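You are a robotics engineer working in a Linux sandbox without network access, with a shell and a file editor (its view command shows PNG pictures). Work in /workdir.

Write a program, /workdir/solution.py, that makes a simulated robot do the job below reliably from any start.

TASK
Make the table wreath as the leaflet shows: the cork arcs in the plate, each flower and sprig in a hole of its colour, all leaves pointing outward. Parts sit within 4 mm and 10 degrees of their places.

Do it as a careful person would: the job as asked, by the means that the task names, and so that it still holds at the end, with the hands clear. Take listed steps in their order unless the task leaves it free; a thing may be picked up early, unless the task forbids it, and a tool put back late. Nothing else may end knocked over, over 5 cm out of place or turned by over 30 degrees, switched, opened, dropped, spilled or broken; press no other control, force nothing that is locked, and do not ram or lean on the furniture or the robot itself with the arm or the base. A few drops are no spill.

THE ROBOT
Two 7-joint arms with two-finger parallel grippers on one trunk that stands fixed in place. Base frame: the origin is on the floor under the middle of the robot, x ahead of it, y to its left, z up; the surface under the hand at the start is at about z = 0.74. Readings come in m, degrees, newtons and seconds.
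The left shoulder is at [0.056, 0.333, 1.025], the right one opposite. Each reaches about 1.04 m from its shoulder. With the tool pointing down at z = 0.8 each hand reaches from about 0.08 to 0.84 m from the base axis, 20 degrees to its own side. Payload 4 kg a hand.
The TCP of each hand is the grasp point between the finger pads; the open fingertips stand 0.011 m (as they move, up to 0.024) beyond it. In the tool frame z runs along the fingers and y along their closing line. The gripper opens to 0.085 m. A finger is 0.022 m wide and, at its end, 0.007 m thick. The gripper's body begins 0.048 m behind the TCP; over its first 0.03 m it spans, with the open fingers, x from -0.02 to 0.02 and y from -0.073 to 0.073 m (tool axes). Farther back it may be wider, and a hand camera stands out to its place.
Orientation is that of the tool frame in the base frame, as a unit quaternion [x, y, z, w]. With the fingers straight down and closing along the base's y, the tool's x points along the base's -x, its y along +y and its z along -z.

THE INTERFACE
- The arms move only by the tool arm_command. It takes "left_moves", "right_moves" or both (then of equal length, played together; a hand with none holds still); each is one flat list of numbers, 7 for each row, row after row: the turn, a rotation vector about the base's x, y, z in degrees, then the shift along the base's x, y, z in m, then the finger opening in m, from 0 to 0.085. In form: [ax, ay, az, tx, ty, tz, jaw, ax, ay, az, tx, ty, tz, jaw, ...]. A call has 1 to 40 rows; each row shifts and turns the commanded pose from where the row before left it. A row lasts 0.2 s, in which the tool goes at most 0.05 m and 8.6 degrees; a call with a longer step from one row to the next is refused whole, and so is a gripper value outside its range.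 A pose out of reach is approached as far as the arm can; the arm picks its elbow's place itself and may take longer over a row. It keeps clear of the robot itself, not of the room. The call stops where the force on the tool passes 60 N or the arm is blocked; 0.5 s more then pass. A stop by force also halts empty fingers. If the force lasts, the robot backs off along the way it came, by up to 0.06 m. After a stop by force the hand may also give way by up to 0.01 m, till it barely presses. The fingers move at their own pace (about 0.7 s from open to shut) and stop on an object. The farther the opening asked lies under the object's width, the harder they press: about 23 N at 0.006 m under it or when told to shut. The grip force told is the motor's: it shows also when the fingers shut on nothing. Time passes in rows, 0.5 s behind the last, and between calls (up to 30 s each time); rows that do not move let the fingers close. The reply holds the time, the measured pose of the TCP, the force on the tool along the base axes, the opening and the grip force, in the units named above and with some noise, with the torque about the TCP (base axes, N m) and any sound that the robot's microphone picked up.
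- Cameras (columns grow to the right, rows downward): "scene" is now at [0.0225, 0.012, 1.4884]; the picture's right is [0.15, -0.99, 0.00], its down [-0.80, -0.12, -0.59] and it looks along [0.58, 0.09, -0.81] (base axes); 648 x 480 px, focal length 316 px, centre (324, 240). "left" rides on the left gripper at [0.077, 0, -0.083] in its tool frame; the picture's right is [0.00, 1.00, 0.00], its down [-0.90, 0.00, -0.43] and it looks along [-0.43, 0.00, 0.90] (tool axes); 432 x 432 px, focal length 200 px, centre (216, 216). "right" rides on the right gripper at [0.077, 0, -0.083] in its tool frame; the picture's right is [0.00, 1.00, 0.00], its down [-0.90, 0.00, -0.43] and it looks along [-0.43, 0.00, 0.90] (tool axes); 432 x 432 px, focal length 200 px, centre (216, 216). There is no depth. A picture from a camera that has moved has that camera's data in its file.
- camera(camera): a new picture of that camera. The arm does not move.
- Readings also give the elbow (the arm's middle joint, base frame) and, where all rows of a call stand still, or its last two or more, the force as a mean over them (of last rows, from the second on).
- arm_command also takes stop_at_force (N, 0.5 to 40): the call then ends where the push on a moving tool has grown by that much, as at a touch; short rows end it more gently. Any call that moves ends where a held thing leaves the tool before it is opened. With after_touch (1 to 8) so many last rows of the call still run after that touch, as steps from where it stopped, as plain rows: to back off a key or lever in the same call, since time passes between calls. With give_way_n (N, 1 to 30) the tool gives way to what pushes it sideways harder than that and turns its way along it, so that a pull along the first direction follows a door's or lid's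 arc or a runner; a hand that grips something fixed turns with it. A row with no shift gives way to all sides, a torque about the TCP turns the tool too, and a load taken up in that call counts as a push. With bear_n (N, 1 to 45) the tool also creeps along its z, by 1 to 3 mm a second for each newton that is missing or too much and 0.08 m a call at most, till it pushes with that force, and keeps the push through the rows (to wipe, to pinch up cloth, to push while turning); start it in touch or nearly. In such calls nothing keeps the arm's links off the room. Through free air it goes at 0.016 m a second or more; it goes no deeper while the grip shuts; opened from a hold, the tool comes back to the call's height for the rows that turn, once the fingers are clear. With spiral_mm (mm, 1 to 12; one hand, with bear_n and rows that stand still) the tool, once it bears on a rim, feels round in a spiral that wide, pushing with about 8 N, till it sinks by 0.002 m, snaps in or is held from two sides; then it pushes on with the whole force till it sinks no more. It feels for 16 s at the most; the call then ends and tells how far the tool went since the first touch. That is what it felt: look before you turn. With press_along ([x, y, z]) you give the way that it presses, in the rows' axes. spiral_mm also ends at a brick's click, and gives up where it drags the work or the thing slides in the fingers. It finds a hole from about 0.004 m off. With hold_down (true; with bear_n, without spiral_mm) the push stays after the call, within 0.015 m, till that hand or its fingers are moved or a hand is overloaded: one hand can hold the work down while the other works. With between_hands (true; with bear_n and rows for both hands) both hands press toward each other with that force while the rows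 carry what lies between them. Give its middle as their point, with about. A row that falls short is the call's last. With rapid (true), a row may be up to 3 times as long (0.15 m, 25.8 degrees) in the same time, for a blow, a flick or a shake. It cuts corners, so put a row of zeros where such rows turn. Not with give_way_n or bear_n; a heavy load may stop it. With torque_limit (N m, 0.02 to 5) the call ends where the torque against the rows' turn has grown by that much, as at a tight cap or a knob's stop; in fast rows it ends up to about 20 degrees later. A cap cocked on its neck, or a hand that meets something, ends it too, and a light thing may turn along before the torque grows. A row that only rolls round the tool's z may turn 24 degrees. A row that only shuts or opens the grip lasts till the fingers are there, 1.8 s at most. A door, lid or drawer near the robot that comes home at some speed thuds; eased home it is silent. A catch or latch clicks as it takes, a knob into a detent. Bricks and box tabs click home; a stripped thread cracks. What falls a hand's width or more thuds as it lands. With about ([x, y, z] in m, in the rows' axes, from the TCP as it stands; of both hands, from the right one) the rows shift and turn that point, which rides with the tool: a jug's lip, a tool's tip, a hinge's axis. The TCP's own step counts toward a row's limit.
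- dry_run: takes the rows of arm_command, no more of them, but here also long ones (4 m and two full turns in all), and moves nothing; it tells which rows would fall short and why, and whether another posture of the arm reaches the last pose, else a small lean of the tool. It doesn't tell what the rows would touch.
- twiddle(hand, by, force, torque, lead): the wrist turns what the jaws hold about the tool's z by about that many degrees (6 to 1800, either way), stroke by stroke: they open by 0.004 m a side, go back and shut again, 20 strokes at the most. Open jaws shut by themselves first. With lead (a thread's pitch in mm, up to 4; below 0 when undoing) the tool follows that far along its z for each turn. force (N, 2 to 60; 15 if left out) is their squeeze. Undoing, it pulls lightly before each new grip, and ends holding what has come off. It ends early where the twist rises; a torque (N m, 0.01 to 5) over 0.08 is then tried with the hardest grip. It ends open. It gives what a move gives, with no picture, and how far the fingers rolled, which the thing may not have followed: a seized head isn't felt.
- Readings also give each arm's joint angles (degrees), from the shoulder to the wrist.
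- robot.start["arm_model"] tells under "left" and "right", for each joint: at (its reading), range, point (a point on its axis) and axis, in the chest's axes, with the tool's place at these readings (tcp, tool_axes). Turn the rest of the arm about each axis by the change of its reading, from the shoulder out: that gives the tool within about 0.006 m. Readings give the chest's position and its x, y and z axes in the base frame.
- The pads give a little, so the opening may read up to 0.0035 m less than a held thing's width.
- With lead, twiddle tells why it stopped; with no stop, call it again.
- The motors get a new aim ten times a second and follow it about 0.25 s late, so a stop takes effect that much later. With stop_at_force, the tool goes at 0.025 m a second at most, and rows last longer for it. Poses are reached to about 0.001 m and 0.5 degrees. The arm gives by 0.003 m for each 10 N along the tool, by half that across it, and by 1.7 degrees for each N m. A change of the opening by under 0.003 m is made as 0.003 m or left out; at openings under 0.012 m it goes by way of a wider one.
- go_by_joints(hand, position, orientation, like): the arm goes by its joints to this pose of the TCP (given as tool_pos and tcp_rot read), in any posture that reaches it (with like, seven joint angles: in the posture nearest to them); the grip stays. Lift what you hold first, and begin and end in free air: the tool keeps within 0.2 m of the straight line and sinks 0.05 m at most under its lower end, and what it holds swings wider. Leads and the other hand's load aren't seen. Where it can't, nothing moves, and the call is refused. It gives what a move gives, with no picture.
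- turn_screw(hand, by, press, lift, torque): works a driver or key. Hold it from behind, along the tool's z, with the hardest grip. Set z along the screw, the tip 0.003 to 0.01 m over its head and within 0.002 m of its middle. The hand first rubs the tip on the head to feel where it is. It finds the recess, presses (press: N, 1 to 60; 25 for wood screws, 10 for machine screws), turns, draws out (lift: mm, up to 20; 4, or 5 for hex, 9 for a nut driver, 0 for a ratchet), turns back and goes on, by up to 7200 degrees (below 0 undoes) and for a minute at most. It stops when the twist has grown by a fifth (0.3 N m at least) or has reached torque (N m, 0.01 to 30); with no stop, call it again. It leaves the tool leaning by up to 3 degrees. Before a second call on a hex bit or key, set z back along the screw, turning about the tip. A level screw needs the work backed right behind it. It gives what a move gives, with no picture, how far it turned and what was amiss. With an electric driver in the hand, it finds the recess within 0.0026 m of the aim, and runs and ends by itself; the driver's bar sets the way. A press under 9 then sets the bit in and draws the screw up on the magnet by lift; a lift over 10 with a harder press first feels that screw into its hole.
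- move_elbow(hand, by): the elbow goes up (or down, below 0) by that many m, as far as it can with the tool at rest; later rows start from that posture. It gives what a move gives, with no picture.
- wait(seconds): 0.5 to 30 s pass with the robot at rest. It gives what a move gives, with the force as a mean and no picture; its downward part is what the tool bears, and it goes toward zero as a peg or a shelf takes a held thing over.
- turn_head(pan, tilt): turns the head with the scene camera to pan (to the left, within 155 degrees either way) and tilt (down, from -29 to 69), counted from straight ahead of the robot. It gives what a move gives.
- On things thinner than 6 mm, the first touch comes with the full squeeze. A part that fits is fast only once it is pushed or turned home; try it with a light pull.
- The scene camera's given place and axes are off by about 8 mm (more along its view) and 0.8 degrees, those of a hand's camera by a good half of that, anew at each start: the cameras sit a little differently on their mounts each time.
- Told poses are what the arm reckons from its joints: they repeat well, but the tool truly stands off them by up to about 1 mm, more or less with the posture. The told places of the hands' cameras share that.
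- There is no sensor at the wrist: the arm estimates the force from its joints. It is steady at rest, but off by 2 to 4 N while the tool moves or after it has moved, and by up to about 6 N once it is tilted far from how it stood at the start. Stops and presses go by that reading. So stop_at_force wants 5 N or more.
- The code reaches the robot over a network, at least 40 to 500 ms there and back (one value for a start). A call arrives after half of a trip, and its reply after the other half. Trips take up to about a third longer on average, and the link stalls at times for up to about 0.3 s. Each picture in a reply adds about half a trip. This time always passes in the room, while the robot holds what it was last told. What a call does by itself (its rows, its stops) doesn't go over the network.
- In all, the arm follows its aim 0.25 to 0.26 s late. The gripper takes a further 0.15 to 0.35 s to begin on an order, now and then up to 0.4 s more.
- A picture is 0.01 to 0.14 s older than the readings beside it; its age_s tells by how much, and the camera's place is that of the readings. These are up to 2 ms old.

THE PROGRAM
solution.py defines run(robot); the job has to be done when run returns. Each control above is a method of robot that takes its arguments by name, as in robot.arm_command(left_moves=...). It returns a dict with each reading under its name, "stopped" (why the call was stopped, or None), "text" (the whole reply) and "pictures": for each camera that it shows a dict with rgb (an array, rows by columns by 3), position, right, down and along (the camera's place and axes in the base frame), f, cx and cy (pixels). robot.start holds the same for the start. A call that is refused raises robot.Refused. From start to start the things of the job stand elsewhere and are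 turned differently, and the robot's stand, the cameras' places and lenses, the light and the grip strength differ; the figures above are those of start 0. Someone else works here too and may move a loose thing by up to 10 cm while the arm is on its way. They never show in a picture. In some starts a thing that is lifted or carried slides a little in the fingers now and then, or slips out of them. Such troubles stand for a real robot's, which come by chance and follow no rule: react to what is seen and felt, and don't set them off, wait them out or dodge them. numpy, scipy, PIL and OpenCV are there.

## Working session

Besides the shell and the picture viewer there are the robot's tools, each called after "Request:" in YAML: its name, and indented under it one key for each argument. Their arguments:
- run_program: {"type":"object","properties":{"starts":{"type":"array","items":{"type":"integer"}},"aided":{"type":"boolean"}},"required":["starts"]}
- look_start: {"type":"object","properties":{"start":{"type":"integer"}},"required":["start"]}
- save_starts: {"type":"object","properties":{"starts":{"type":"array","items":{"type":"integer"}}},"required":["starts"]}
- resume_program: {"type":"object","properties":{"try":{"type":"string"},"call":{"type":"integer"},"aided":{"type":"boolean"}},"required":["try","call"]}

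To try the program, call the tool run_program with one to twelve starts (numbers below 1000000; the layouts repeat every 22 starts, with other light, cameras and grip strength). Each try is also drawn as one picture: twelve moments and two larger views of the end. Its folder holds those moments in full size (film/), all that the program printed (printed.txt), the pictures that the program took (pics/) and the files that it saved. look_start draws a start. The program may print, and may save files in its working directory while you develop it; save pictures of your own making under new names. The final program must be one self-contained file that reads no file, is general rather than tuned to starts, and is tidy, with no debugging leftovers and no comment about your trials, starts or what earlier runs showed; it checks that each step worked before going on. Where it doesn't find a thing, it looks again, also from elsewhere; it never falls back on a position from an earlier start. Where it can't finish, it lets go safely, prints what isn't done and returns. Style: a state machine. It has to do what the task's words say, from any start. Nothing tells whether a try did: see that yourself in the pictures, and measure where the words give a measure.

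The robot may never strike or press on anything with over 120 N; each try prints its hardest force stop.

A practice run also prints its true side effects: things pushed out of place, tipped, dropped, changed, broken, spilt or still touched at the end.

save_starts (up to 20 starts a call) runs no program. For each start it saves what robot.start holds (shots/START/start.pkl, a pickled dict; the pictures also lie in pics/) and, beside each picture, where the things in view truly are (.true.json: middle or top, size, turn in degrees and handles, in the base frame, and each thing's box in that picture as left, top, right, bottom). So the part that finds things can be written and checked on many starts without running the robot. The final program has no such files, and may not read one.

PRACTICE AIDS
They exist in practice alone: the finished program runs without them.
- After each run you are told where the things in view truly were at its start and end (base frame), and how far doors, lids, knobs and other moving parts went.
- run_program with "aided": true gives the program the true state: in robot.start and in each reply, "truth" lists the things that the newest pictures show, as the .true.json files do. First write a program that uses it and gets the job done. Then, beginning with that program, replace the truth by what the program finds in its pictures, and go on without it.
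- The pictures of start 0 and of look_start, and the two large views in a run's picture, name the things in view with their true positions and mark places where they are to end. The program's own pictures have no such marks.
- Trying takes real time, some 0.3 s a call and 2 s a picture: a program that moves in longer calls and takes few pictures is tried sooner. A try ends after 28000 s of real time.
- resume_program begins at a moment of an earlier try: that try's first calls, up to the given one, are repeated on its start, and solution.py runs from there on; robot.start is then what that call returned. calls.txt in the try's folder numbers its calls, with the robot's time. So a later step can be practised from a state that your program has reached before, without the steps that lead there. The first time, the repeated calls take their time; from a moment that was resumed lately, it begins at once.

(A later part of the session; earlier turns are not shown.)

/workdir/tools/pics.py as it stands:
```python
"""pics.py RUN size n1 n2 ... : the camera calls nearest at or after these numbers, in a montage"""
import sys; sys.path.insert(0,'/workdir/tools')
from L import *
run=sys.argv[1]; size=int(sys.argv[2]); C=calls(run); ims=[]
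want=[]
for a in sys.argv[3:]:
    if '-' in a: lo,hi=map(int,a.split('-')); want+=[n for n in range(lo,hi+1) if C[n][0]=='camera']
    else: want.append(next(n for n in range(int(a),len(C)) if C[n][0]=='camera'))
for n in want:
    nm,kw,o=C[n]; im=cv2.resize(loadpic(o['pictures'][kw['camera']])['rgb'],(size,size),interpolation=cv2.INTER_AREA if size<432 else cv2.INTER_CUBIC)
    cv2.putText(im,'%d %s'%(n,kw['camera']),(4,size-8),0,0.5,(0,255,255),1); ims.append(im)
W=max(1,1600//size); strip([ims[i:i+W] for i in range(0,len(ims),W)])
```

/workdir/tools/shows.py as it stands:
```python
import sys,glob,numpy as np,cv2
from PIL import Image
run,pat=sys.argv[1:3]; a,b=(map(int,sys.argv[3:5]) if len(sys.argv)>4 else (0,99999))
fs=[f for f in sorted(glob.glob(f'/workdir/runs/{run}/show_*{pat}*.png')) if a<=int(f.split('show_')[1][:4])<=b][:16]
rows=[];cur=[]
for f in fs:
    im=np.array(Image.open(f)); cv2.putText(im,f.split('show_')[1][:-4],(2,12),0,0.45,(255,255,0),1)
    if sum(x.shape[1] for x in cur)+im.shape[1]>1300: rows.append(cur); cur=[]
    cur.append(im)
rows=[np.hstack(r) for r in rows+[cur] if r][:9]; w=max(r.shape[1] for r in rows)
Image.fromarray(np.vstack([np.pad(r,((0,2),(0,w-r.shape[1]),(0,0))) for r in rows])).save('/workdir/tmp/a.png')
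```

```bash
cd /workdir && cat src/f_parts.py
```

```text
# ---------------------------------------------------------------- sprigs, roses and buttercups

def circle_of_balls(count, radius, z, size, phase=0.0):
    return [(*(radius * heading(phase + 360.0 * k / count))[:2], z, size) for k in range(count)]


def stem_balls(collar):
    return ([(0, 0, 1.5, 1.6)] + [(0, 0, z, 2.9) for z in np.arange(3.4, collar, 2.0)]
            + circle_of_balls(8, 4.1, collar + 2, 2.0))


def leaf_balls():
    half = np.array([(3, 0), (3.5, 7), (7, 13.5), (13, 19), (20, 22), (27, 22.5), (35, 21), (42, 18.5), (39, 10.5),
                     (47, 6.5), (55.5, 0)], float)
    outline = np.concatenate([half, half[-2::-1] * (1, -1)])
    sheet = np.zeros((60 * 4, 50 * 4), np.uint8)
    cv2.fillPoly(sheet, [np.round((outline + (0, 25))[:, ::-1] * 4).astype(np.int32)], 1)
    depth = cv2.distanceTransform(sheet, cv2.DIST_L2, 5) / 4
    rim = max(cv2.findContours((depth > 1.1).astype(np.uint8), cv2.RETR_LIST, cv2.CHAIN_APPROX_NONE)[0], key=len)
    inner = [(x, y) for x in range(22, 240, 18) for y in range(10, 200, 18) if depth[x, y] > 3.5]
    places = np.concatenate([rim[::8, 0, ::-1], inner]) / 4 - (0, 25)
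    return [(x, y, 22 + 0.137 * (x - 5), 1.3) for x, y in places]


def head_balls(profile):
    return [ball for radius, z, size in profile
            for ball in circle_of_balls(max(1, int(7.5 * radius / size)), radius, z, size, 7.0 * z)]


class Kind:
    """A kind of part: a green stem with a coloured crown, made up of balls (x, y, z, radius)."""

    def __init__(self, name, hole, colour, green, crown, middle, width):
        self.name, self.hole, self.colour = name, hole, colour
        self.balls = np.array(green + crown) * MM
        self.green = np.arange(len(self.balls)) < len(green)
        self.leafy = self.balls[:, 0].max() > 0.03
        self.middle, self.width, self.height = middle * MM * Z, width * MM, self.balls[:, 2:].sum(1).max()
        self.pinched = {"crown": [self.middle], "stem": [2 * MM * Z, 14 * MM * Z],
                        "leaf": MM * np.array([(15, 0, 23.4), (40, -15, 26.8), (40, 15, 26.8)])}
        self.on_leaf = self.green & (self.balls[:, 3] < 1.4 * MM)
        areas = [(self.green & ~self.on_leaf, 200 if self.leafy else 350), (self.on_leaf, 1700), (~self.green, 400)]
        self.areas = sum(area * group / max(group.sum(), 1) for group, area in areas)


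SPRIG = Kind("sprig", "green", "white", stem_balls(18.5) + [(0, 0, z, 3.9) for z in (24.5, 27, 29.5)] + leaf_balls(),
             circle_of_balls(3, 5.2, 42.6, 4.4, 180) + circle_of_balls(3, 5.2, 35.3, 4.4), 39.0, 17.8)
ROSE = Kind("rose", "pink", "pink", stem_balls(19.5),
            head_balls([(0, 35, 12), (7, 30, 6.5), (12.5, 36, 6.5), (15, 41, 4.3), (7, 43, 4.5)]), 38.0, 39.2)
BUTTERCUP = Kind("buttercup", "yellow", "yellow", stem_balls(19.5),
                 head_balls([(0, 35, 12), (7, 30, 6.5), (11.3, 35.5, 6.5), (10, 41.5, 4.8)]), 36.5, 36.3)
KINDS = (SPRIG, ROSE, BUTTERCUP)


class Part(namedtuple("Part", "kind pose")):
    @property
    def middle(self):
        return apply(self.pose, self.kind.middle)

    @property
    def balls(self):
        return moved_balls(self.pose, self.kind.balls)

    @property
    def centre(self):
        return self.balls[:, :3].mean(0)

    @property
    def tilt(self):
        return angle_between(self.pose[:3, 2], Z)


def solid(mask):
    """The mask without its cracks and small holes."""
    mask = cv2.morphologyEx(mask.astype(np.uint8), cv2.MORPH_CLOSE, np.ones((3, 3), np.uint8))
    _, labels, stats, _ = cv2.connectedComponentsWithStats(1 - mask, connectivity=4)
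    return (mask > 0) | (stats[:, cv2.CC_STAT_AREA] < 150)[labels]


def signed_distance(mask):
    mask = mask.astype(np.uint8)
    return cv2.distanceTransform(1 - mask, cv2.DIST_L2, 5) - cv2.distanceTransform(mask, cv2.DIST_L2, 5) + mask - 0.5


def matted(mask, rgb):
    """The mask with each pixel near its edge given to the side whose colour it is nearer to."""
    mask = mask.astype(np.uint8)
    around = cv2.dilate(mask, cv2.getStructuringElement(cv2.MORPH_ELLIPSE, (7, 7)))
    core = cv2.erode(mask, np.ones((3, 3), np.uint8))
    edge = np.nonzero(around - core)
    sides = [cv2.blur(np.dstack([rgb, np.ones_like(rgb[..., 0])]) * side[..., None], (11, 11))[edge]
             for side in (mask, 1 - around)]
    inside, outside = (length(rgb[edge] - side[:, :3] / np.maximum(side[:, 3:], 1e-4)) for side in sides)
    core[edge] = inside < outside
    return core > 0


class Silhouette:
    """What one view shows of a part near a place, at twice the picture's resolution.

    Each of the lists `strays`, `slopes`, `support` and `outlines` has one entry for the green and one for the crown.
    """

    ZOOM = 2

    def __init__(self, view, kind, near, carrier=np.eye(4)):
        pixel, depth = view.project(apply(carrier, near))
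        self.view, self.kind, self.weight = view, kind, min(1.0, 0.16 / depth)
        self.camera = inverse(carrier) @ view.pose
        reach = int(min(200, (0.085 if kind.leafy else 0.065) * view.f / depth))
        corner = np.round(pixel).astype(int) - reach
        self.f, self.centre = self.ZOOM * view.f, self.ZOOM * (view.centre - corner)
        zoom = self.ZOOM * np.column_stack([np.eye(2), -corner])

        def cut(image, outside):
            return cv2.warpAffine(image, zoom, (2 * self.ZOOM * reach,) * 2, borderValue=outside)

        rgb = cut(view.rgb, 0)
        shown = {colour: solid(cut(view.scores[colour], -9) > 0) for colour in ("green", "pink", "yellow", kind.colour)}
        shown["green"] = matted(shown["green"], rgb)
        cover = (cut(view.blocked, 1) > 0) | shown["green"] | shown["pink"] | shown["yellow"]
        if not kind.leafy:
            light = rgb[..., 0].copy()
            cover |= light < 0.5 * cv2.morphologyEx(light, cv2.MORPH_CLOSE, np.ones((1 + reach // 3,) * 2))
        self.strays, self.slopes, self.support, self.outlines = [], [], [], []
        for own in (shown["green"], shown[kind.colour]):
            stray = signed_distance(cv2.morphologyEx(np.uint8(cover | own), cv2.MORPH_CLOSE, np.ones((5, 5))))
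            slope = np.dstack([cv2.Sobel(stray, cv2.CV_32F, *order, ksize=5) / 128 for order in ((1, 0), (0, 1))])
            points = np.argwhere((signed_distance(own) == -0.5) & (stray > -1.5))[::3, ::-1].astype(np.float32)
            self.strays.append(stray)
            self.slopes.append(slope)
            self.support.append(cv2.GaussianBlur(own - np.float32(stray > 0), (0, 0), 1.5))
            self.outlines.append(points + 0.5 * unit(sample(slope, points)) if len(points) else points)

    def project(self, points):
        local = (points - self.camera[:3, 3]) @ self.camera[:3, :3]
        local[..., 2] = np.maximum(local[..., 2], 0.01)
        return self.centre + self.f * local[..., :2] / local[..., 2:], local

    def at_berries(self, pixels, poses):
        """Whether pixels lie where the berries of sprigs at these poses may hide what is green."""
        middle, local = self.project((poses[..., :3, :3] @ self.kind.middle + poses[..., :3, 3])[..., None, :])
        return self.kind.leafy & (length(pixels - middle) < 11.5 * MM * self.f / local[..., 2])

    def agreement(self, poses, points, chosen):
        """For the chosen balls at these places: 1 on their own colour, -1 on the background, else 0."""
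        pixels, green = self.project(points)[0], self.kind.green[chosen]
        values = np.empty(pixels.shape[:-1], np.float32)
        for image, group in zip(self.support, (green, ~green)):
            values[..., group] = sample(image, pixels[..., group, :])
        return np.where(green & self.at_berries(pixels, poses), np.maximum(values, 0), values)

    def overlap(self, T, points, visible):
        """For green and crown, the areas (mm^2) that the balls cover: in all, of their colour, of the background."""
        pixels, local = self.project(points)
        radii = self.kind.balls[:, 3] * self.f / local[:, 2]
        areas = []
        for image, group in zip(self.support, (self.kind.green, ~self.kind.green)):
            drawn = np.zeros(image.shape, np.uint8)
            for (u, v), radius in zip(np.clip(pixels, -1e3, 3e3)[group & visible], radii[group & visible]):
                cv2.circle(drawn, (int(8 * u), int(8 * v)), int(8 * radius), 1, -1, shift=3)
            if (group & visible & self.kind.on_leaf).sum() > 3:
                gap = np.ones((1 + 2 * int(1.6 * radii[self.kind.on_leaf].max()),) * 2)
                drawn = cv2.morphologyEx(drawn, cv2.MORPH_CLOSE, gap)
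            values = image[drawn > 0]
            excused = self.at_berries(np.argwhere(drawn)[:, ::-1], T) & group[0]
            areas.append([len(values), values[values > 0].sum(), -values[(values < 0) & ~excused].sum()])
        return np.array(areas) * (local[:, 2].mean() / self.f / MM) ** 2

    def misfit(self, T, points, visible):
        """By how far balls and outlines miss each other (m), and the slopes of that for a shift and a turn."""
        pixels, local = self.project(points)
        scale = local[:, 2] / self.f
        radii = self.kind.balls[:, 3] / scale
        balls, misses, normals = [], [], []
        for k, members in enumerate((np.flatnonzero(self.kind.green), np.flatnonzero(~self.kind.green))):
            strays = sample(self.strays[k], pixels[members], -99.0) + radii[members] - 0.7
            out = (strays > 0) & visible[members] & ~(self.at_berries(pixels[members], T) & (k == 0))
            outline = self.outlines[k][~(self.at_berries(self.outlines[k], T) & (k == 0))]
            apart = np.hypot(*(pixels[members].T[:, None] - outline.T[..., None])) - radii[members]
            nearest, gap = members[apart.argmin(1)], apart.min(1)
            near = gap * scale[nearest] < 7 * MM
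            balls += [members[out], nearest[near]]
            misses += [strays[out], gap[near]]
            normals += [sample(self.slopes[k], pixels[members])[out], unit(pixels[nearest] - outline)[near]]
        balls, misses, normals = (np.concatenate(items) for items in (balls, misses, normals))
        deeper = -(normals * local[balls, :2]).sum(1) / local[balls, 2]
        pushes = np.column_stack([normals, deeper]) @ self.camera[:3, :3].T
        sharp = self.kind.green[balls] | self.kind.leafy
        twists = np.cross(points[balls] - apply(T, self.kind.middle), pushes) * sharp[:, None]
        return misses * scale[balls], np.column_stack([pushes, twists]), self.weight * np.where(sharp, 1.0, 0.4)


Fit = namedtuple("Fit", "pose score seen missed")


class Fitter:
    """Finds the pose of a part from silhouettes.

    `bench` hides and bears a part that is not held; `pinched` are the points of a held one that lie between the pads.
    """

    def __init__(self, silhouettes, bench=None, pinched=np.zeros((0, 3))):
        self.silhouettes, self.kind, self.bench, self.pinched = silhouettes, silhouettes[0].kind, bench, pinched

    def visible(self, silhouette, points):
        return ~self.bench.hides(points, silhouette.view.eye) if self.bench else np.ones(points.shape[:-1], bool)

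    def likelihood(self, poses, points, chosen=slice(None)):
        """A bonus for standing upright, less a penalty for floating or for sinking into something hard."""
        if not self.bench:
            return 0.0
        sunk, afloat = self.bench.footing(poses, points, self.kind.balls[chosen])
        upright = poses[..., 2, 2] > np.cos(np.radians(8))
        return (25.0 if self.kind.leafy else 60.0) * upright - 15 * sunk / MM - 5 * afloat / MM

    def glance(self, poses):
        """Rough scores for many poses."""
        kind = self.kind
        chosen = np.arange(0, len(kind.balls), 3 if len(poses) > 500 else 1)
        points = kind.balls[chosen, :3] @ poses[:, :3, :3].transpose(0, 2, 1) + poses[:, None, :3, 3]
        score = 0
        for silhouette in self.silhouettes:
            values = silhouette.agreement(poses, points, chosen) * self.visible(silhouette, points)
            facing = np.abs((unit(silhouette.camera[:3, 3] - poses[:, :3, 3]) * poses[:, :3, 2]).sum(1, keepdims=True))
            shown = np.where(kind.on_leaf[chosen], np.maximum(facing, 0.15), np.sqrt(1.1 - facing ** 2))
            score = score + (values * np.where(kind.green[chosen], shown, 1)) @ kind.areas[chosen]
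        return score * len(kind.balls) / len(chosen) / len(self.silhouettes) + self.likelihood(poses, points, chosen)

    def judge(self, T):
        points = apply(T, self.kind.balls[:, :3])
        areas = np.average([s.overlap(T, points, self.visible(s, points)) for s in self.silhouettes], 0,
                           [s.weight ** 2 for s in self.silhouettes])
        total, seen, missed = areas.sum(0)
        score = (areas[:, 1] - areas[:, 2]) @ ((1, 1.5) if self.kind.leafy else (2, 0.5))
        return Fit(T, score + self.likelihood(T, points), seen / max(total, 1), missed / max(total, 1))

    def own_share(self, T, others):
        """The share of what speaks for the pose T that the balls of other parts do not account for."""
        points, own, total = apply(T, self.kind.balls[:, :3]), 0.0, 1e-6
        for silhouette in self.silhouettes:
            support = np.maximum(silhouette.agreement(T, points, slice(None)), 0) * self.kind.areas
            theirs, local = silhouette.project(others[:, :3])
            gaps = cdist(silhouette.project(points)[0], theirs) - (others[:, 3] + 3 * MM) * silhouette.f / local[:, 2]
            own += support[gaps.min(1, initial=1) > 0].sum()
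            total += support.sum()
        return own / total

    def refine(self, T, unsure=()):
        """The nearby pose that fits best.  A flower that stands, and so hides its stem, is kept upright.

        The `unsure` silhouettes come from one camera at rest, whose sideways error is fitted along with the pose.
        """
        stands = self.bench and not self.kind.leafy and T[2, 2] > 0.9999
        damping = np.diag([0.3] * 3 + [1e4 if stands else 0.3 * 0.02 ** 2] * 3 + [1.5])
        aside = 0.0
        for tolerance in np.maximum(np.geomspace(3 * MM, 0.3 * MM, 15), 0.5 * MM):
            points, pivot = apply(T, self.kind.balls[:, :3]), apply(T, self.kind.middle)
            terms = [s.misfit(T, points, self.visible(s, points)) for s in self.silhouettes]
            sideways = [-term[1][:, :3] @ s.camera[:3, 0] * (s in unsure) for s, term in zip(self.silhouettes, terms)]
            misses, slopes, weights = (np.concatenate(items) for items in zip(*terms))
            slopes = np.column_stack([slopes, np.concatenate(sideways)])
            weights = weights / (1 + (misses / tolerance) ** 2)
            for point in apply(T, self.pinched):
                misses, weights = np.append(misses, point[1]), np.append(weights, 15.0)
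                slopes = np.vstack([slopes, [*Y, *np.cross(point - pivot, Y), 0]])
            pull = slopes.T @ (weights * misses) + damping[6] * aside
            step = -np.linalg.solve(slopes.T * weights @ slopes + damping, pull)
            spin = Rotation.from_rotvec(step[3:6]).as_matrix()
            T = pose(pivot + step[:3] + spin @ (T[:3, 3] - pivot), spin @ T[:3, :3])
            aside += step[6]
            for silhouette in unsure:
                silhouette.camera = silhouette.camera @ pose(step[6] * X)
        if unsure: print("  aside", round(aside / MM, 2))  # DEV
        return T

    def best(self, guesses, tries=4):
        """Refines the most likely of the guesses that differ from each other, and keeps the best."""
        guesses = np.asarray(guesses)
        score = self.glance(guesses)
        marks = guesses @ np.array([[0, 0, 0, 1], [0.05 * self.kind.leafy, 0, 0.03, 1]]).T
        refined = []
        while len(refined) < tries and np.isfinite(score.max()):
            k = score.argmax()
            refined.append(self.refine(guesses[k]))
            score[np.abs(marks - marks[k]).max((1, 2)) < 0.016] = -np.inf
        return max(map(self.judge, refined), key=lambda fit: fit.score)


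def all_turns(kind):
    """Orientations that leave none that the kind of part can have far away."""
    k = np.arange(160) + 0.5
    ups = heading(137.508 * k) * np.sqrt(1 - (1 - k / 80) ** 2)[:, None] + np.outer(1 - k / 80, Z)
    spins = [turn(Z, angle) for angle in range(0, 360, 18 if kind.leafy else 360)]
    return np.array([frame(up, np.cross(up, (0.6, 0.7, 0.1))) @ spin for up in [Z, *ups] for spin in spins])


TURNS = {kind: all_turns(kind) for kind in KINDS}


def poses_about(kind, middle, turns):
    poses = np.tile(np.eye(4), (len(turns), 1, 1))
    poses[:, :3, :3], poses[:, :3, 3] = turns, middle - turns @ kind.middle
    return poses


def crown_evidence(view, kind):
    """A picture that is near 1 in the middle of patches of the crown's colour and size."""
    blur = 0.3 * kind.width * view.f / (view.eye[2] - TABLE)
    mask, green = (np.float32(view.scores[colour] > 0) for colour in (kind.colour, "green"))
    evidence = cv2.GaussianBlur(mask, (0, 0), blur)
    if not kind.leafy:
        return np.clip(1.3 * evidence, 0, 1)
    berries = np.clip(2.5 * (evidence - 1.2 * cv2.GaussianBlur(mask, (0, 0), 3.5 * blur)), 0, 1)
    return np.maximum(berries * np.clip(30 * cv2.GaussianBlur(green, (0, 0), 3 * blur), 0, 1), 0.25 * green)


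def find_crowns(views, kind, xs, ys, least):
    """The places over that stretch of the table where the views agree on a crown, the surest first."""
    images = [crown_evidence(view, kind) for view in views]
    grids = np.array([level_grid(xs, ys, z) for z in TABLE + np.arange(0.008, 0.066, 0.005)])
    means, counts = np.array([mosaic(views, images, grid) for grid in grids]).transpose(1, 0, 2, 3)
    score = means * np.minimum(counts, 1) * np.where(counts < 2, 0.6, 1)
    crowns = []
    while score.max() > least and len(crowns) < 30:
        peak = grids.reshape(-1, 3)[score.argmax()]
        around = length((grids[0] - peak)[..., :2])
        weights = np.maximum(score - 0.85 * score.max(), 0) * (around < 0.5 * kind.width)
        crowns.append((grids * weights[..., None]).sum((0, 1, 2)) / weights.sum())
        score[:, around < 0.85 * kind.width] = 0
    return crowns


def silhouettes_of(views, kind, crown):
    """Silhouettes from the views that show a crown at that place best."""
    margin = 0.015 * np.array([X, -X, Y, -Y])
    views = [view for view in views if view.sees(crown + margin).sum() >= 2]
    views.sort(key=lambda view: length(view.eye - crown) / view.sees(crown + 3 * margin).mean().clip(0.3))
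    return [Silhouette(view, kind, crown) for view in views[:4]]


def levelled(kind, T):
    """A flower's pose, spun about its stem so that its y axis is level."""
    return T if kind.leafy else pose(T[:3, 3], frame(T[:3, 2], np.cross(Z, T[:3, 2]) + 1e-6 * Y))


def find_parts(views, kind, bench, xs, ys, least):
    """All parts of a kind that the views show over that stretch of the table, the surest first."""
    crowns, beyond = find_crowns(views, kind, xs, ys, least), []
    for part in (part for part in bench.loose_parts if part.kind is kind):
        if not (xs[0] < part.middle[0] < xs[-1] and ys[0] < part.middle[1] < ys[-1]):
            beyond.append(part)
        elif all(length(part.middle - crown) > 6 * MM for crown in crowns):
            crowns.append(part.middle)
    fits = []
    for crown in crowns:
        silhouettes = silhouettes_of(views, kind, crown)
        if silhouettes and not bench.is_planted(kind, crown):
            fitter = Fitter(silhouettes, bench)
            fits.append((fitter.best(poses_about(kind, crown, TURNS[kind])), fitter))
    parts = []
    for fit, fitter in sorted(fits, key=lambda pair: -pair[0].score * max(pair[0].seen - pair[0].missed, 0) ** 3):
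        part = Part(kind, levelled(kind, fit.pose))
        others = [other.balls for other in [*parts, *beyond, *bench.planted.values()]
                  if length(other.middle - part.middle) < 0.15]
        share = fitter.own_share(fit.pose, np.concatenate([np.zeros((0, 4)), *others]))
        sunk, afloat = bench.footing(part.pose, part.balls[:, :3], kind.balls)
        on_wreath = length((part.centre - bench.plate[:3, 3])[:2]) < PLATE_RADIUS + 0.02
        print("  fit", kind.name, part.middle.round(3), np.round(fit[1:], 2), round(part.tilt), "own", round(share, 2), "sunk", round(sunk / MM), "afloat", round(afloat / MM))  # DEV
        if fit.seen > max(0.3, 1.25 * fit.missed) and share > 0.5 and sunk < 0.01 and afloat < 0.005 + 0.03 * on_wreath:
            parts.append(part)
    return parts


def slipped_poses(kind, T, grip):
    """Poses, in the tool frame, that a part at T may have after sliding about the point `grip`."""
    spins = [pose(axes=turn(Z, angle)) for angle in ((-40, -20, 0, 20, 40) if kind.leafy else (0,))]
    return [pose(grip + dx * X + dz * Z, turn(Y, swing)) @ pose(-grip) @ T @ spin for spin in spins
            for swing in (0, -12, 12, -25, 25, -45, 45, -70, 70) for dx in (0, -0.006, 0.006) for dz in (0, 0.006)]


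def fit_held_part(sights, kind, guess, grasp):
    """A held part's pose in the tool frame, from views that each come with the tool's pose at the time.

    The last view is that of the holding hand; the other hand took all others from one place.
    """
    silhouettes = [Silhouette(view, kind, apply(guess, kind.middle), tool) for view, tool in sights]
    fitter = Fitter(silhouettes, pinched=kind.pinched[grasp.family])
    stayed = fitter.judge(fitter.refine(fitter.refine(guess)))
    slipped = fitter.best(slipped_poses(kind, guess, (tip_reach(grasp.width) - 6 * MM) * Z), 3)
    fit = slipped if slipped.score > stayed.score + 0.1 * abs(stayed.score) else stayed
    was, before = fit is slipped, fit.pose  # DEV
    if len(silhouettes) > 2:
        fit = fitter.judge(fitter.refine(fit.pose, unsure=silhouettes[:-1]))
    missed = [Fitter([silhouette]).judge(fit.pose).missed for silhouette in silhouettes]
    print("  held", "slipped" if was else "", "tip", ((fit.pose - before)[:3, 3] / MM).round(1), np.round(fit[2:4], 2), np.round(missed, 2), "mid", np.round(apply(fit.pose, kind.middle) / MM, 1), "moved", np.round((apply(fit.pose, kind.middle) - apply(guess, kind.middle)) / MM, 1), difference(guess, fit.pose)[1].round(1))  # DEV
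    _show("held", silhouettes, fit.pose)  # DEV
    if fit.missed > 0.22 or fit.seen < 0.15 or max(missed) > 0.42:
        raise Setback(f"the held {kind.name} does not show clearly")
    return fit.pose


def picture_shift(before, after, part):
    """How far (m) a held part, given as it is in the later view, has moved between two views of its hand."""
    pixels, depths = after.project(part.balls[:, :3])
    mask = np.zeros_like(after.blocked)
    cv2.fillConvexPoly(mask, cv2.convexHull(pixels.astype(np.int32)), 1)
    coloured = (before.scores[part.kind.colour] > 0) | (before.scores[part.kind.hole] > 0)
    rows, columns = np.nonzero((mask > 0) & (before.blocked == 0) & coloured)
    if len(rows) < 60:
        return np.inf
    old, new = (np.log(view.rgb + 15) for view in (before, after))
    old, new = (image - cv2.GaussianBlur(image, (0, 0), 5) for image in (old, new))
    shifts = np.array(list(itertools.product(range(-9, 10), repeat=2)))
    patch = unit(old[rows, columns].ravel())
    match = np.array([patch @ unit(new[(rows + down) % len(new), (columns + right) % new.shape[1]].ravel())
                      for down, right in shifts])
    print("  shift", shifts[match.argmax()], match.max().round(2), match[len(match) // 2].round(2))  # DEV
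    return length(shifts[match.argmax()]) * depths.mean() / after.f if match.max() > 0.3 else np.inf
```

```bash
cd /workdir && ls runs/027_start43 | grep show | sed -n 1,200p | tr '\n' ' ' | cut -c1-1500; python3 tools/shows.py 027_start43 part 440 870; cp tmp/a.png tmp/b.png; python3 tools/pics.py 027_start43 432 586-592 656-661 696-700
```

```text
show_0275_part.png show_0289_held.png show_0306_held.png show_0324_exam02.png show_0332_part.png show_0342_held.png show_0358_held.png show_0374_exam10.png show_0382_part.png show_0398_held.png show_0411_exam30.png show_0418_part.png show_0431_held.png show_0441_exam32.png show_0450_part.png show_0495_part.png show_0505_held.png show_0520_held.png show_0533_exam12.png show_0541_part.png show_0554_held.png show_0569_held.png show_0580_exam20.png show_0592_part.png show_0604_part.png show_0616_part.png show_0626_held.png show_0642_held.png show_0655_exam22.png show_0862_part.png show_0873_held.png show_0889_held.png show_0899_exam00.png show_0912_exam00.png show_0912_exam02.png show_0912_exam10.png show_0912_exam12.png show_0912_exam20.png show_0912_exam22.png show_0912_exam30.png show_0912_exam32.png show_0920_part.png show_0934_held.png show_0947_exam01.png show_0954_part.png show_0969_held.png show_0981_exam11.png show_0990_part.png show_1010_held.png show_1023_exam21.png show_1030_part.png show_1047_held.png show_1058_exam31.png show_1065_part.png show_1081_held.png show_1109_exam03.png show_1116_part.png show_1176_part.png show_1187_held.png show_1205_held.png show_1216_exam33.png show_1224_part.png show_1242_held.png show_1252_exam13.png show_1260_part.png show_1275_held.png show_1288_exam23.png show_1301_exam00.png show_1301_exam01.png show_1301_exam02.png show_1301_exam03.png show_1301_exam10.png show_1301_exam11.png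 show_1301_exam12.png show_1301_exam13.png show_1301_e
```

View /workdir/tmp/a.png

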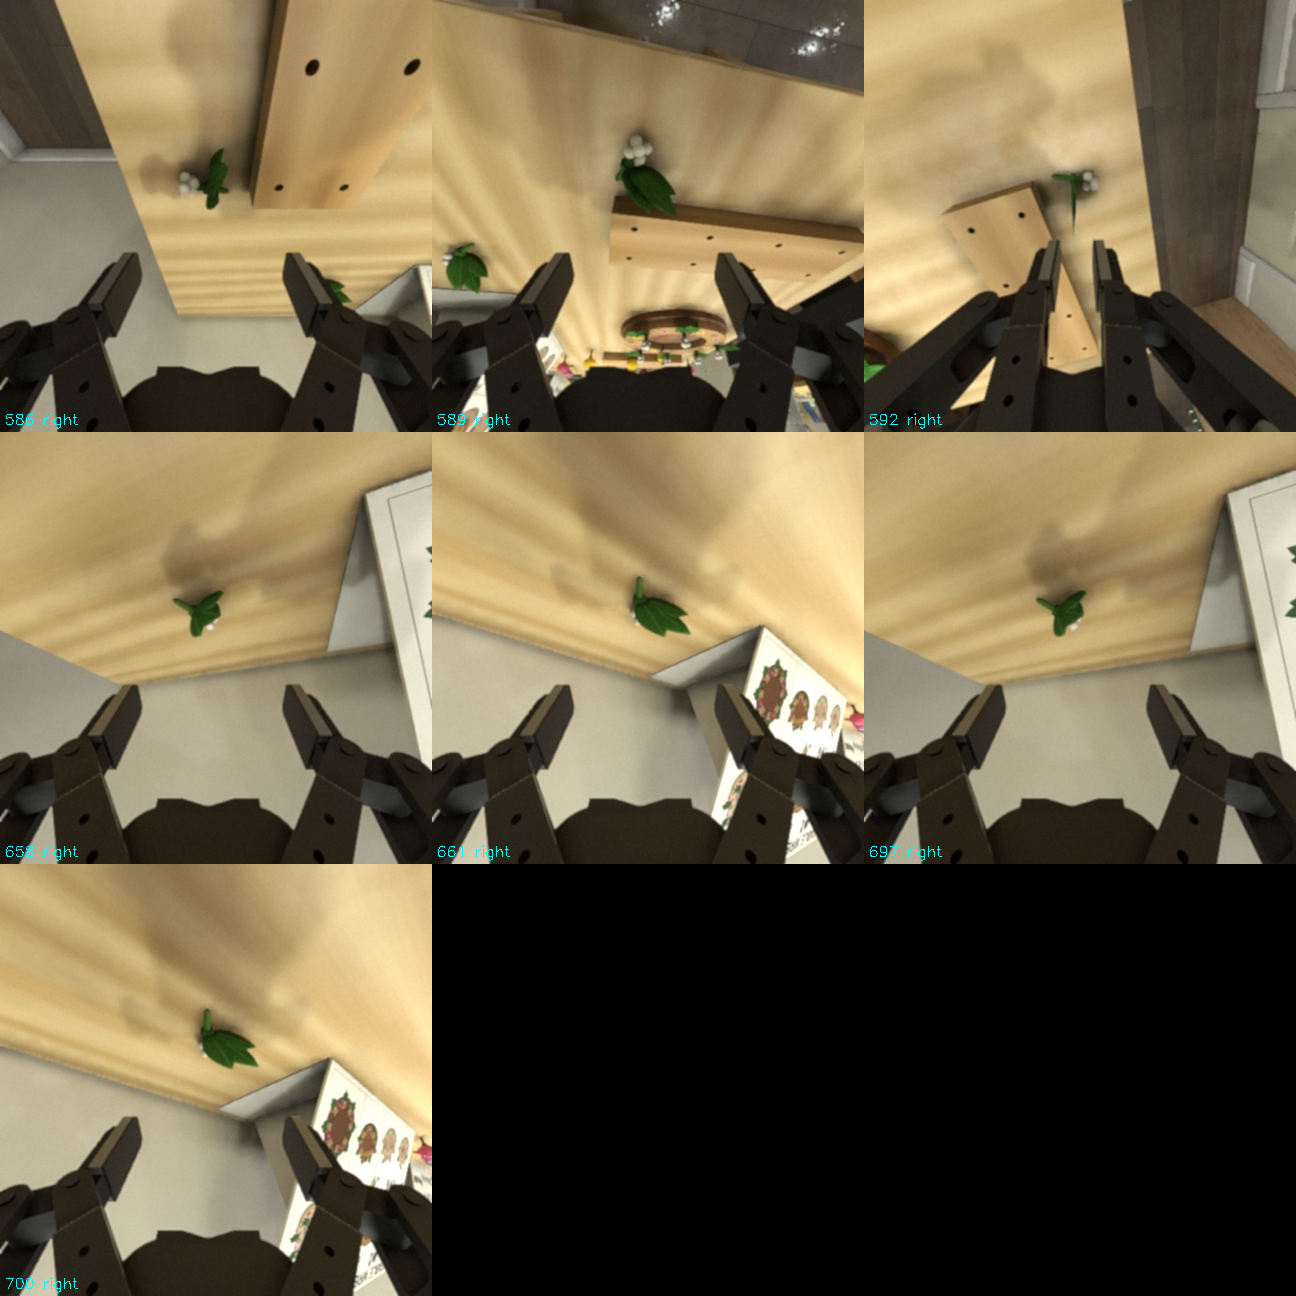

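```bash
cd /workdir && python3 - <<'E'
import re,glob,numpy as np
rows=[]
for f in glob.glob('runs/0[12][0-9]_*/log.txt'):
    L=open(f).read().split('\n')
    for i,l in enumerate(L):
        m=re.search(r'\]   part (\w+) \[.*?\] (\d+) \[(.*?)\]',l)
        if m:
            v=[float(x) for x in m.group(3).split()]
            rows.append((v[1]/max(v[2],.01),v[1],v[2],m.group(1),f.split('/')[1],l[:8],L[i+1][-60:]))
rows.sort()
print(len(rows))
for r in rows[:22]: print(r)
E
cat src/e_rig.py src/g_travel.py
```

```text
503
(1.1794871794871795, 0.46, 0.39, 'sprig', '027_start43', '[604 t13', '90 r1193] fetch_part: the sprig does not lie as it seemed to')
(1.1842105263157894, 0.45, 0.38, 'sprig', '027_start43', '[592 t13', '54 r1173] fetch_part: the sprig does not lie as it seemed to')
(1.4117647058823528, 0.48, 0.34, 'sprig', '027_start43', '[450 t10', '[454 t1038 r945]   gripped leaf 0.0041 35.8 [-0.3 -0.1  0.4]')
(1.5000000000000002, 0.54, 0.36, 'sprig', '014_start5', '[593 t14', '16 r1069] fetch_part: the sprig does not lie as it seemed to')
(1.5833333333333333, 0.57, 0.36, 'sprig', '020_start29', '[477 t12', '[481 t1226 r1185]   gripped stem 0.0 31.0 [-1.1  0.5 -2.5]')
(1.620689655172414, 0.47, 0.29, 'sprig', '020_start29', '[495 t12', '500 t1276 r1226]   gripped leaf 0.0036 36.4 [ 0.   0.2 -0.5]')
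(1.6451612903225807, 0.51, 0.31, 'sprig', '020_start40', '[361 t88', '[368 t896 r801]   gripped leaf 0.0035 28.3 [-0.2  0.1  0.4]')
(1.7307692307692308, 0.45, 0.26, 'sprig', '020_start40', '[428 t10', '[432 t1065 r933]   gripped leaf 0.0032 28.4 [-0.2  0.   0.2]')
(1.7407407407407405, 0.47, 0.27, 'sprig', '017_start27', '[541 t11', '191 r950] fetch_part: the sprig does not lie as it seemed to')
(1.7407407407407405, 0.47, 0.27, 'sprig', '018_start15', '[475 t10', '[479 t1085 r1127]   gripped leaf 0.004 34.7 [-0.2  0.1  0.2]')
(1.8965517241379313, 0.55, 0.29, 'sprig', '020_start40', '[413 t10', '[417 t1027 r903]   gripped stem 0.0 26.6 [-0.4 -0.4 -0.1]')
(1.92, 0.48, 0.25, 'sprig', '018_start17', '[424 t10', '431 t1084 r1065]   gripped leaf 0.0036 37.8 [ 0.4  0.2 -0. ]')
(1.923076923076923, 0.5, 0.26, 'sprig', '020_start36', '[340 t84', '[347 t852 r844]   gripped leaf 0.0034 19.6 [-0.1  0.6  0.2]')
(1.9259259259259258, 0.52, 0.27, 'sprig', '020_start29', '[301 t78', '[305 t788 r751]   gripped leaf 0.0036 37.0 [-0.2 -0.1  0.3]')
(1.96, 0.49, 0.25, 'sprig', '017_start27', '[553 t12', '[560 t1235 r970]   gripped leaf 0.0039 36.9 [-0.2  0.2 -0.2]')
(1.9615384615384615, 0.51, 0.26, 'sprig', '020_start43', '[417 t97', '[422 t980 r992]   gripped leaf 0.0035 35.1 [ 0.   0.1 -0.3]')
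(2.0, 0.54, 0.27, 'sprig', '017_start27', '[440 t94', '949 r762] fetch_part: the sprig does not lie as it seemed to')
(2.04, 0.51, 0.25, 'sprig', '017_start17', '[298 t71', '[302 t723 r584]   gripped leaf 0.0036 37.7 [0.2 0.1 0.1]')
(2.08, 0.52, 0.25, 'sprig', '020_start29', '[428 t10', '[435 t1099 r1046]   gripped leaf 0.0036 36.8 [0.5 0.2 0.3]')
(2.125, 0.51, 0.24, 'sprig', '017_start10', '[449 t97', '[456 t983 r808]   gripped leaf 0.0035 29.0 [ 0.2  0.1 -0.3]')
(2.166666666666667, 0.52, 0.24, 'sprig', '017_start7', '[449 t10', '[453 t1037 r863]   gripped leaf 0.0042 34.3 [0.1 0.2 0.4]')
(2.166666666666667, 0.52, 0.24, 'sprig', '020_start25', '[280 t65', '[287 t661 r598]   gripped leaf 0.0042 21.6 [-0.1  0.5 -0.7]')

# ---------------------------------------------------------------- the robot

LIGHT_GRIP = 10.5  # N


class Hand:
    """One arm with its gripper and camera.  Its poses are the true ones, as far as the calibration knows them."""

    def __init__(self, rig, name, chest):
        self.rig, self.name, self.side = rig, name, SIDE[name]
        self.arm = Arm(rig.readings["arm_model"][name], chest)
        self.joint_offsets, self.base_offset = np.zeros(7), np.zeros(3)
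        self.jaw = self.opening
        self.aim = self.tool
        self.load = np.zeros((0, 4))

    @property
    def other(self):
        return self.rig.hands[OTHER[self.name]]

    @property
    def joints(self):
        return np.array(self.rig.readings[self.name + "_joint angles"])

    @property
    def opening(self):
        return self.rig.readings[self.name + "_opening"]

    @property
    def force(self):
        return self.rig.readings[self.name + "_grasp_force"]

    @property
    def tool(self):
        readings = self.rig.readings
        told = pose(readings[self.name + "_tool_pos"], Rotation.from_quat(readings[self.name + "_tcp_rot"]).as_matrix())
        return self.error(self.joints) @ told

    @property
    def boxes(self):
        return gripper_boxes(min(self.opening, OPEN))

    def error(self, q):
        """What takes a told pose to the true one in the posture q."""
        told, true = self.arm.forward([q, q + self.joint_offsets])[0]
        return shifted(true, self.base_offset) @ inverse(told)

    def rows(self, waypoints, step):
        rows, last = [], self.aim
        for T in waypoints:
            shift, spin = difference(last, T)
            count = int(max(1, np.ceil(length(shift) / step), np.ceil(length(spin) / 8)))
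            rows += [[*(spin / count), *(shift / count), self.jaw]] * count
            last = T
        return rows

    def play(self, rows, **options):
        for first in range(0, len(rows), 40):
            moves = [float(number) for row in rows[first:first + 40] for number in row]
            self.rig.readings = self.rig.robot.arm_command(**{self.name + "_moves": moves}, **options)
            if self.rig.readings["stopped"]:
                return False
        return True

    def line(self, *waypoints, step=0.035, **options):
        """Goes straight through the waypoints; tells whether it came to the last one."""
        free = self.play(self.rows(waypoints, step), **options)
        shift, spin = difference(self.tool, waypoints[-1])
        arrived = free and length(shift) < 4 * MM and length(spin) < 3
        self.aim = waypoints[-1] if arrived else self.tool
        return arrived

    def settle(self, T, within=0.4 * MM):
        """Goes to T and takes out what the arm misses it by."""
        arrived = self.line(T)
        for _ in range(3):
            shift, spin = difference(self.tool, T)
            if not arrived or (length(shift) < within and length(spin) < 0.6):
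                break
            self.play([[*(0.7 * spin), *(0.7 * shift), self.jaw]])
        return arrived

    def grip(self, opening):
        self.jaw = float(np.clip(opening, 0, OPEN))
        self.play([[0, 0, 0, 0, 0, 0, self.jaw]] * 3)

    def squeeze(self, width):
        """Shuts the fingers step by step on something frail of about that width, till they hold it lightly."""
        if self.jaw > width:
            self.grip(width - 2 * MM)
        while self.force < LIGHT_GRIP and self.jaw > width - 0.012:
            self.grip(self.jaw - max((LIGHT_GRIP + 2 - self.force) / 4.5, 1.0) * MM)

    def swing(self, q):
        """Goes to the posture q by the joints, or where that is refused by rows along the same way."""
        T = self.arm.forward(q)[0][0]
        try:
            self.rig.readings = self.rig.robot.go_by_joints(
                hand=self.name, position=T[:3, 3].tolist(), like=[float(angle) for angle in q],
                orientation=Rotation.from_matrix(T[:3, :3]).as_quat().tolist())
            self.aim = self.error(q) @ T
            if self.rig.readings["stopped"] or length(difference(self.tool, self.aim)[0]) > 4 * MM:
                self.aim = self.tool
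        except self.rig.robot.Refused:
            way = np.linspace(self.joints, q, 2 + int(np.abs(q - self.joints).max() / 7))[1:]
            self.line(*self.arm.forward(way)[0])
        shift, spin = difference(self.tool, T)
        if length(shift) > 0.01 or length(spin) > 5:
            raise Setback(f"the {self.name} arm found no way")


Sighting = namedtuple("Sighting", "camera joints told f centre rings")  # a ring is its arc, its hole and its pixel


class Rig:
    """The two hands and the three cameras."""

    def __init__(self, robot):
        self.robot, self.readings = robot, robot.start
        chest = pose(robot.start["chest position"], np.array(robot.start["chest axes"]).T)
        self.hands = {name: Hand(self, name, chest) for name in HANDS}
        self.mounts = {camera: np.eye(4) for camera in ("scene",) + HANDS}
        self.gains = {camera: np.ones(3) for camera in self.mounts}
        for camera, picture in robot.start["pictures"].items():
            self.gains[camera] = white_balance(self.view_of(camera, picture))
        self.sightings, self.sighted_arcs = [], []

    def look(self, camera):
        return self.view_of(camera, self.robot.camera(camera=camera)["pictures"][camera])

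    def view_of(self, camera, picture):
        view = View(camera, picture, self.gains[camera])
        if camera in HANDS:
            view.joints = self.hands[camera].joints
            self.place(view)
        for hand in self.hands.values():
            corners = apply(hand.tool, box_corners(hand.boxes))
            for box in corners[:FINGER_AND_PALM_BOXES] if hand.name == camera else corners:
                view.block(box)
        view.n, view.raw_blocked = getattr(self.robot, "n", 0), view.blocked.copy()  # DEV
        return view

    def place(self, view):
        view.pose = self.hands[view.camera].error(view.joints) @ view.told @ self.mounts[view.camera]

    def calibrate(self, views, z):
        """Adds the arcs that these views show at the height z to the sightings, and fits the hands to all of them."""
        first = len(self.sighted_arcs)
        for view in views:
            rings = []
            for arc in find_arcs(view, z):
                known = [k for k in range(first, len(self.sighted_arcs)) if same_arc(arc, self.sighted_arcs[k])]
                if not known:
                    known = [len(self.sighted_arcs)]
                    self.sighted_arcs.append(arc)
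                rings += [(known[0], k, *view.project(ring)[0]) for k, ring in measure_rings(view, arc).items()]
            if rings:
                self.sightings.append(Sighting(view.camera, view.joints, view.told, view.f, view.centre, np.array(rings)))
        if self.sightings:
            self.adjust()
        for view in views:
            self.place(view)

    def adjust(self):
        """Bundle adjustment of the camera mounts, the joints' offsets and the sighted arcs."""
        views = self.sightings
        rings = np.concatenate([view.rings for view in views])
        in_view = np.concatenate([[k] * len(view.rings) for k, view in enumerate(views)])
        on_arc, holes = rings[:, 0].astype(int), HOLES[rings[:, 1].astype(int)]
        by_hand = np.array([HANDS.index(view.camera) for view in views])
        told, arcs = np.array([view.told for view in views]), np.array(self.sighted_arcs)
        chains = [self.hands[view.camera].arm.forward(view.joints) for view in views]
        pivots, axes = (np.concatenate([chain[k] for chain in chains]) for k in (1, 2))
        levers = np.cross(axes, told[:, None, :3, 3] - pivots)
        lenses = np.array([[view.f, *view.centre] for view in views])[in_view]
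        hand_spread = np.array([4 * MM] * 3 + [0.008] * 3 + [0.002] * 7 + [0.6 * MM] * 3)
        spread = np.concatenate([hand_spread, hand_spread, np.full(3 * len(views), 0.2 * MM),
                                 np.tile([0.02, 0.02, 0.1], len(arcs))])

        def parts(x):
            hands, slack, moves = np.split(x * spread, [32, 32 + 3 * len(views)])
            return hands.reshape(2, 16), slack.reshape(-1, 3), moves.reshape(-1, 3)

        def residuals(x):
            hands, slack, moves = parts(x)
            own = hands[by_hand]
            sway = Rotation.from_rotvec((own[:, 6:13, None] * axes).sum(1)).as_matrix()
            R = sway @ told[:, :3, :3] @ Rotation.from_rotvec(own[:, 3:6]).as_matrix()
            eyes = (told[:, :3, 3] + (told[:, :3, :3] @ own[:, :3, None])[..., 0]
                    + (own[:, 6:13, None] * levers).sum(1) + own[:, 13:] + slack)
            turned = Rotation.from_rotvec(moves[:, 2:] * Z).as_matrix() @ arcs[:, :3, :3]
            places = (turned[on_arc] @ holes[..., None])[..., 0] + (arcs[:, :3, 3] + moves * (X + Y))[on_arc]
            local = ((places - eyes[in_view])[:, None] @ R[in_view])[:, 0]
            miss = (lenses[:, 1:] + lenses[:, :1] * local[:, :2] / local[:, 2:] - rings[:, 2:]) / 0.15
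            softened = miss / (1 + (miss ** 2).sum(1, keepdims=True) / 4) ** 0.35
            return np.concatenate([softened.ravel(), x])

        fit = least_squares(residuals, np.zeros(len(spread)), method="lm", max_nfev=60 * len(spread))
        hands, _, moves = parts(fit.x)
        self.sighted_arcs = [pose(arc[:3, 3] + move * (X + Y), turn(Z, np.degrees(move[2])) @ arc[:3, :3])
                             for arc, move in zip(arcs, moves)]
        for name, own in zip(HANDS, hands):
            hand = self.hands[name]
            self.mounts[name] = pose(own[:3], Rotation.from_rotvec(own[3:6]).as_matrix())
            hand.joint_offsets, hand.base_offset = np.degrees(own[6:13]), own[13:]
            hand.aim = hand.tool

# ---------------------------------------------------------------- moving about over the table

FLIGHT = 0.078  # the height over the table above which nothing on it stands, bar the leaflet


def camera_pose(target, distance, azimuth, elevation, lift=10.0):
    """The tool pose whose camera sees the target from there, `lift` degrees above the picture's middle."""
    ray = heading(azimuth) * np.cos(np.radians(elevation)) - Z * np.sin(np.radians(elevation))
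    right = heading(azimuth + 90.0)
    axes = turn(right, -lift) @ np.stack([right, np.cross(ray, right), ray], 1)
    return pose(target - distance * ray, axes) @ inverse(CAMERA_MOUNT)


class Pilot:
    """Takes the hands from place to place, clear of the things on the table, the leaflet and each other."""

    def __init__(self, bench):
        self.bench = bench
        self.resting = set()

    def hazards(self, hand):
        other = hand.other
        return np.concatenate([self.bench.leaflet, moved_balls(other.tool, np.concatenate(
            [box_edges(other.boxes), other.load]))])

    @staticmethod
    def room(hand, T, hazards):
        """How much room a hand on its way has to spare at the pose T."""
        boxes, load = hand.boxes, moved_balls(T, hand.load)
        spare = min(headroom(T, boxes) - FLIGHT, clearance(T, boxes, hazards, 0.05) - 0.012)
        if len(load):
            gaps = cKDTree(hazards[:, :3]).query(load[:, :3])[0] - load[:, 3]
            spare = min(spare, (load[:, 2] - load[:, 3]).min() - TABLE - FLIGHT, gaps.min() - 0.025)
        return spare

    def travel(self, hand, q, detours=3):
        self.resting.discard(hand.name)
        hazards = self.hazards(hand)
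        way = np.linspace(hand.joints, q, 17)
        tools = hand.arm.forward(way)[0]
        spare = np.array([self.room(hand, T, hazards) for T in tools])
        worst = spare.argmin()
        if spare[worst] > min(0, spare[0], spare[-1]) - 4 * MM:
            return hand.swing(q)
        ways_out = unit([Z, Z - X, Z + hand.side * Y, hand.side * Y, -X])
        aside = np.array([shifted(tools[worst], far * out) for far in (0.04, 0.08, 0.13, 0.2) for out in ways_out])
        for T, via, strain in zip(aside, *hand.arm.refine(aside, np.tile(way[worst], (len(aside), 1)), relax=False)):
            if detours and np.isfinite(strain) and self.room(hand, T, hazards) > 0.02:
                self.travel(hand, via, detours - 1)
                return self.travel(hand, q, detours - 1)
        raise Setback(f"no clear way for the {hand.name} hand")

    def options(self, hand, targets, costs):
        """The targets that the hand can go to, cheapest first, as (number, posture)."""
        q, strain = hand.arm.solve(targets)
        total = strain + np.abs(q - hand.joints).max(1) / 120 + costs
        hazards = self.hazards(hand)
        return ((k, q[k]) for k in np.argsort(total)
                if np.isfinite(total[k]) and self.room(hand, targets[k], hazards) >= 0)

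    def go(self, hand, targets, costs=0.0):
        """Goes to the easiest of the targets and tells which one that was."""
        for k, q in itertools.islice(self.options(hand, np.array(targets), costs), 4):
            try:
                self.travel(hand, q)
                return k
            except Setback as setback:
                print("trying another way:", setback)
        raise Setback(f"the {hand.name} hand can't get there")

    def rise(self, hand, back=0.0):
        """Draws a hand back along its fingers, and then straight up till it and its load are over all things."""
        T = hand.tool @ pose(-back * Z)
        load = moved_balls(T, hand.load)
        lowest = min([headroom(T, hand.boxes), *(load[:, 2] - load[:, 3] - TABLE)])
        if back or lowest < FLIGHT:
            hand.line(T, shifted(T, max(FLIGHT + 4 * MM - lowest, 0) * Z), step=0.02)

    def rest(self, hand):
        """Takes a hand out of the way, to its own side."""
        if hand.name not in self.resting:
            places = [pose((0.34, hand.side * 0.5, 1.0), turn(Z, yaw) @ DOWN) for yaw in range(0, 360, 30)]
            try:
                self.go(hand, places)
            except Setback:
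                hand.line(shifted(hand.tool, 0.07 * (Z + hand.side * Y)))
                self.go(hand, places)
            self.resting.add(hand.name)

    def aim_camera(self, hand, target, distance, elevation, azimuth_cost, lift=10.0):
        """Turns the hand's camera on the target, and tells the azimuth that it looks along."""
        if hand.jaw < OPEN and not len(hand.load):
            hand.grip(OPEN)
        choices = [(azimuth, elevation + more, distance * farther,
                    azimuth_cost(azimuth) + abs(more) / 8 + 6 * (farther - 1))
                   for azimuth in range(-180, 180, 20) for more in (0, -14, 14) for farther in (1, 1.25)]
        targets = [camera_pose(target, far, azimuth, high, lift) for azimuth, high, far, _ in choices]
        k = self.go(hand, targets, np.array([choice[3] for choice in choices]))
        return choices[k][0]

    def look(self, hand):
        view = hand.rig.look(hand.name)
        view.blank(self.bench.leaflet)
        return view

    def look_along(self, hand, target, distance, elevation, azimuth):
        self.aim_camera(hand, target, distance, elevation, lambda a: abs(wrap(a - azimuth)) / 12, lift=14.0)
        return hand.rig.look(hand.name)

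    def look_round(self, hand, target, distance, elevation, count=2):
        """Views of the target from sides that lie well apart."""
        views, taken = [], []
        for _ in range(count):
            taken.append(self.aim_camera(hand, target, distance, elevation,
                                         lambda a: sum(max(0, 95 - abs(wrap(a - b))) / 6 for b in taken)))
            views.append(self.look(hand))
        return views
```

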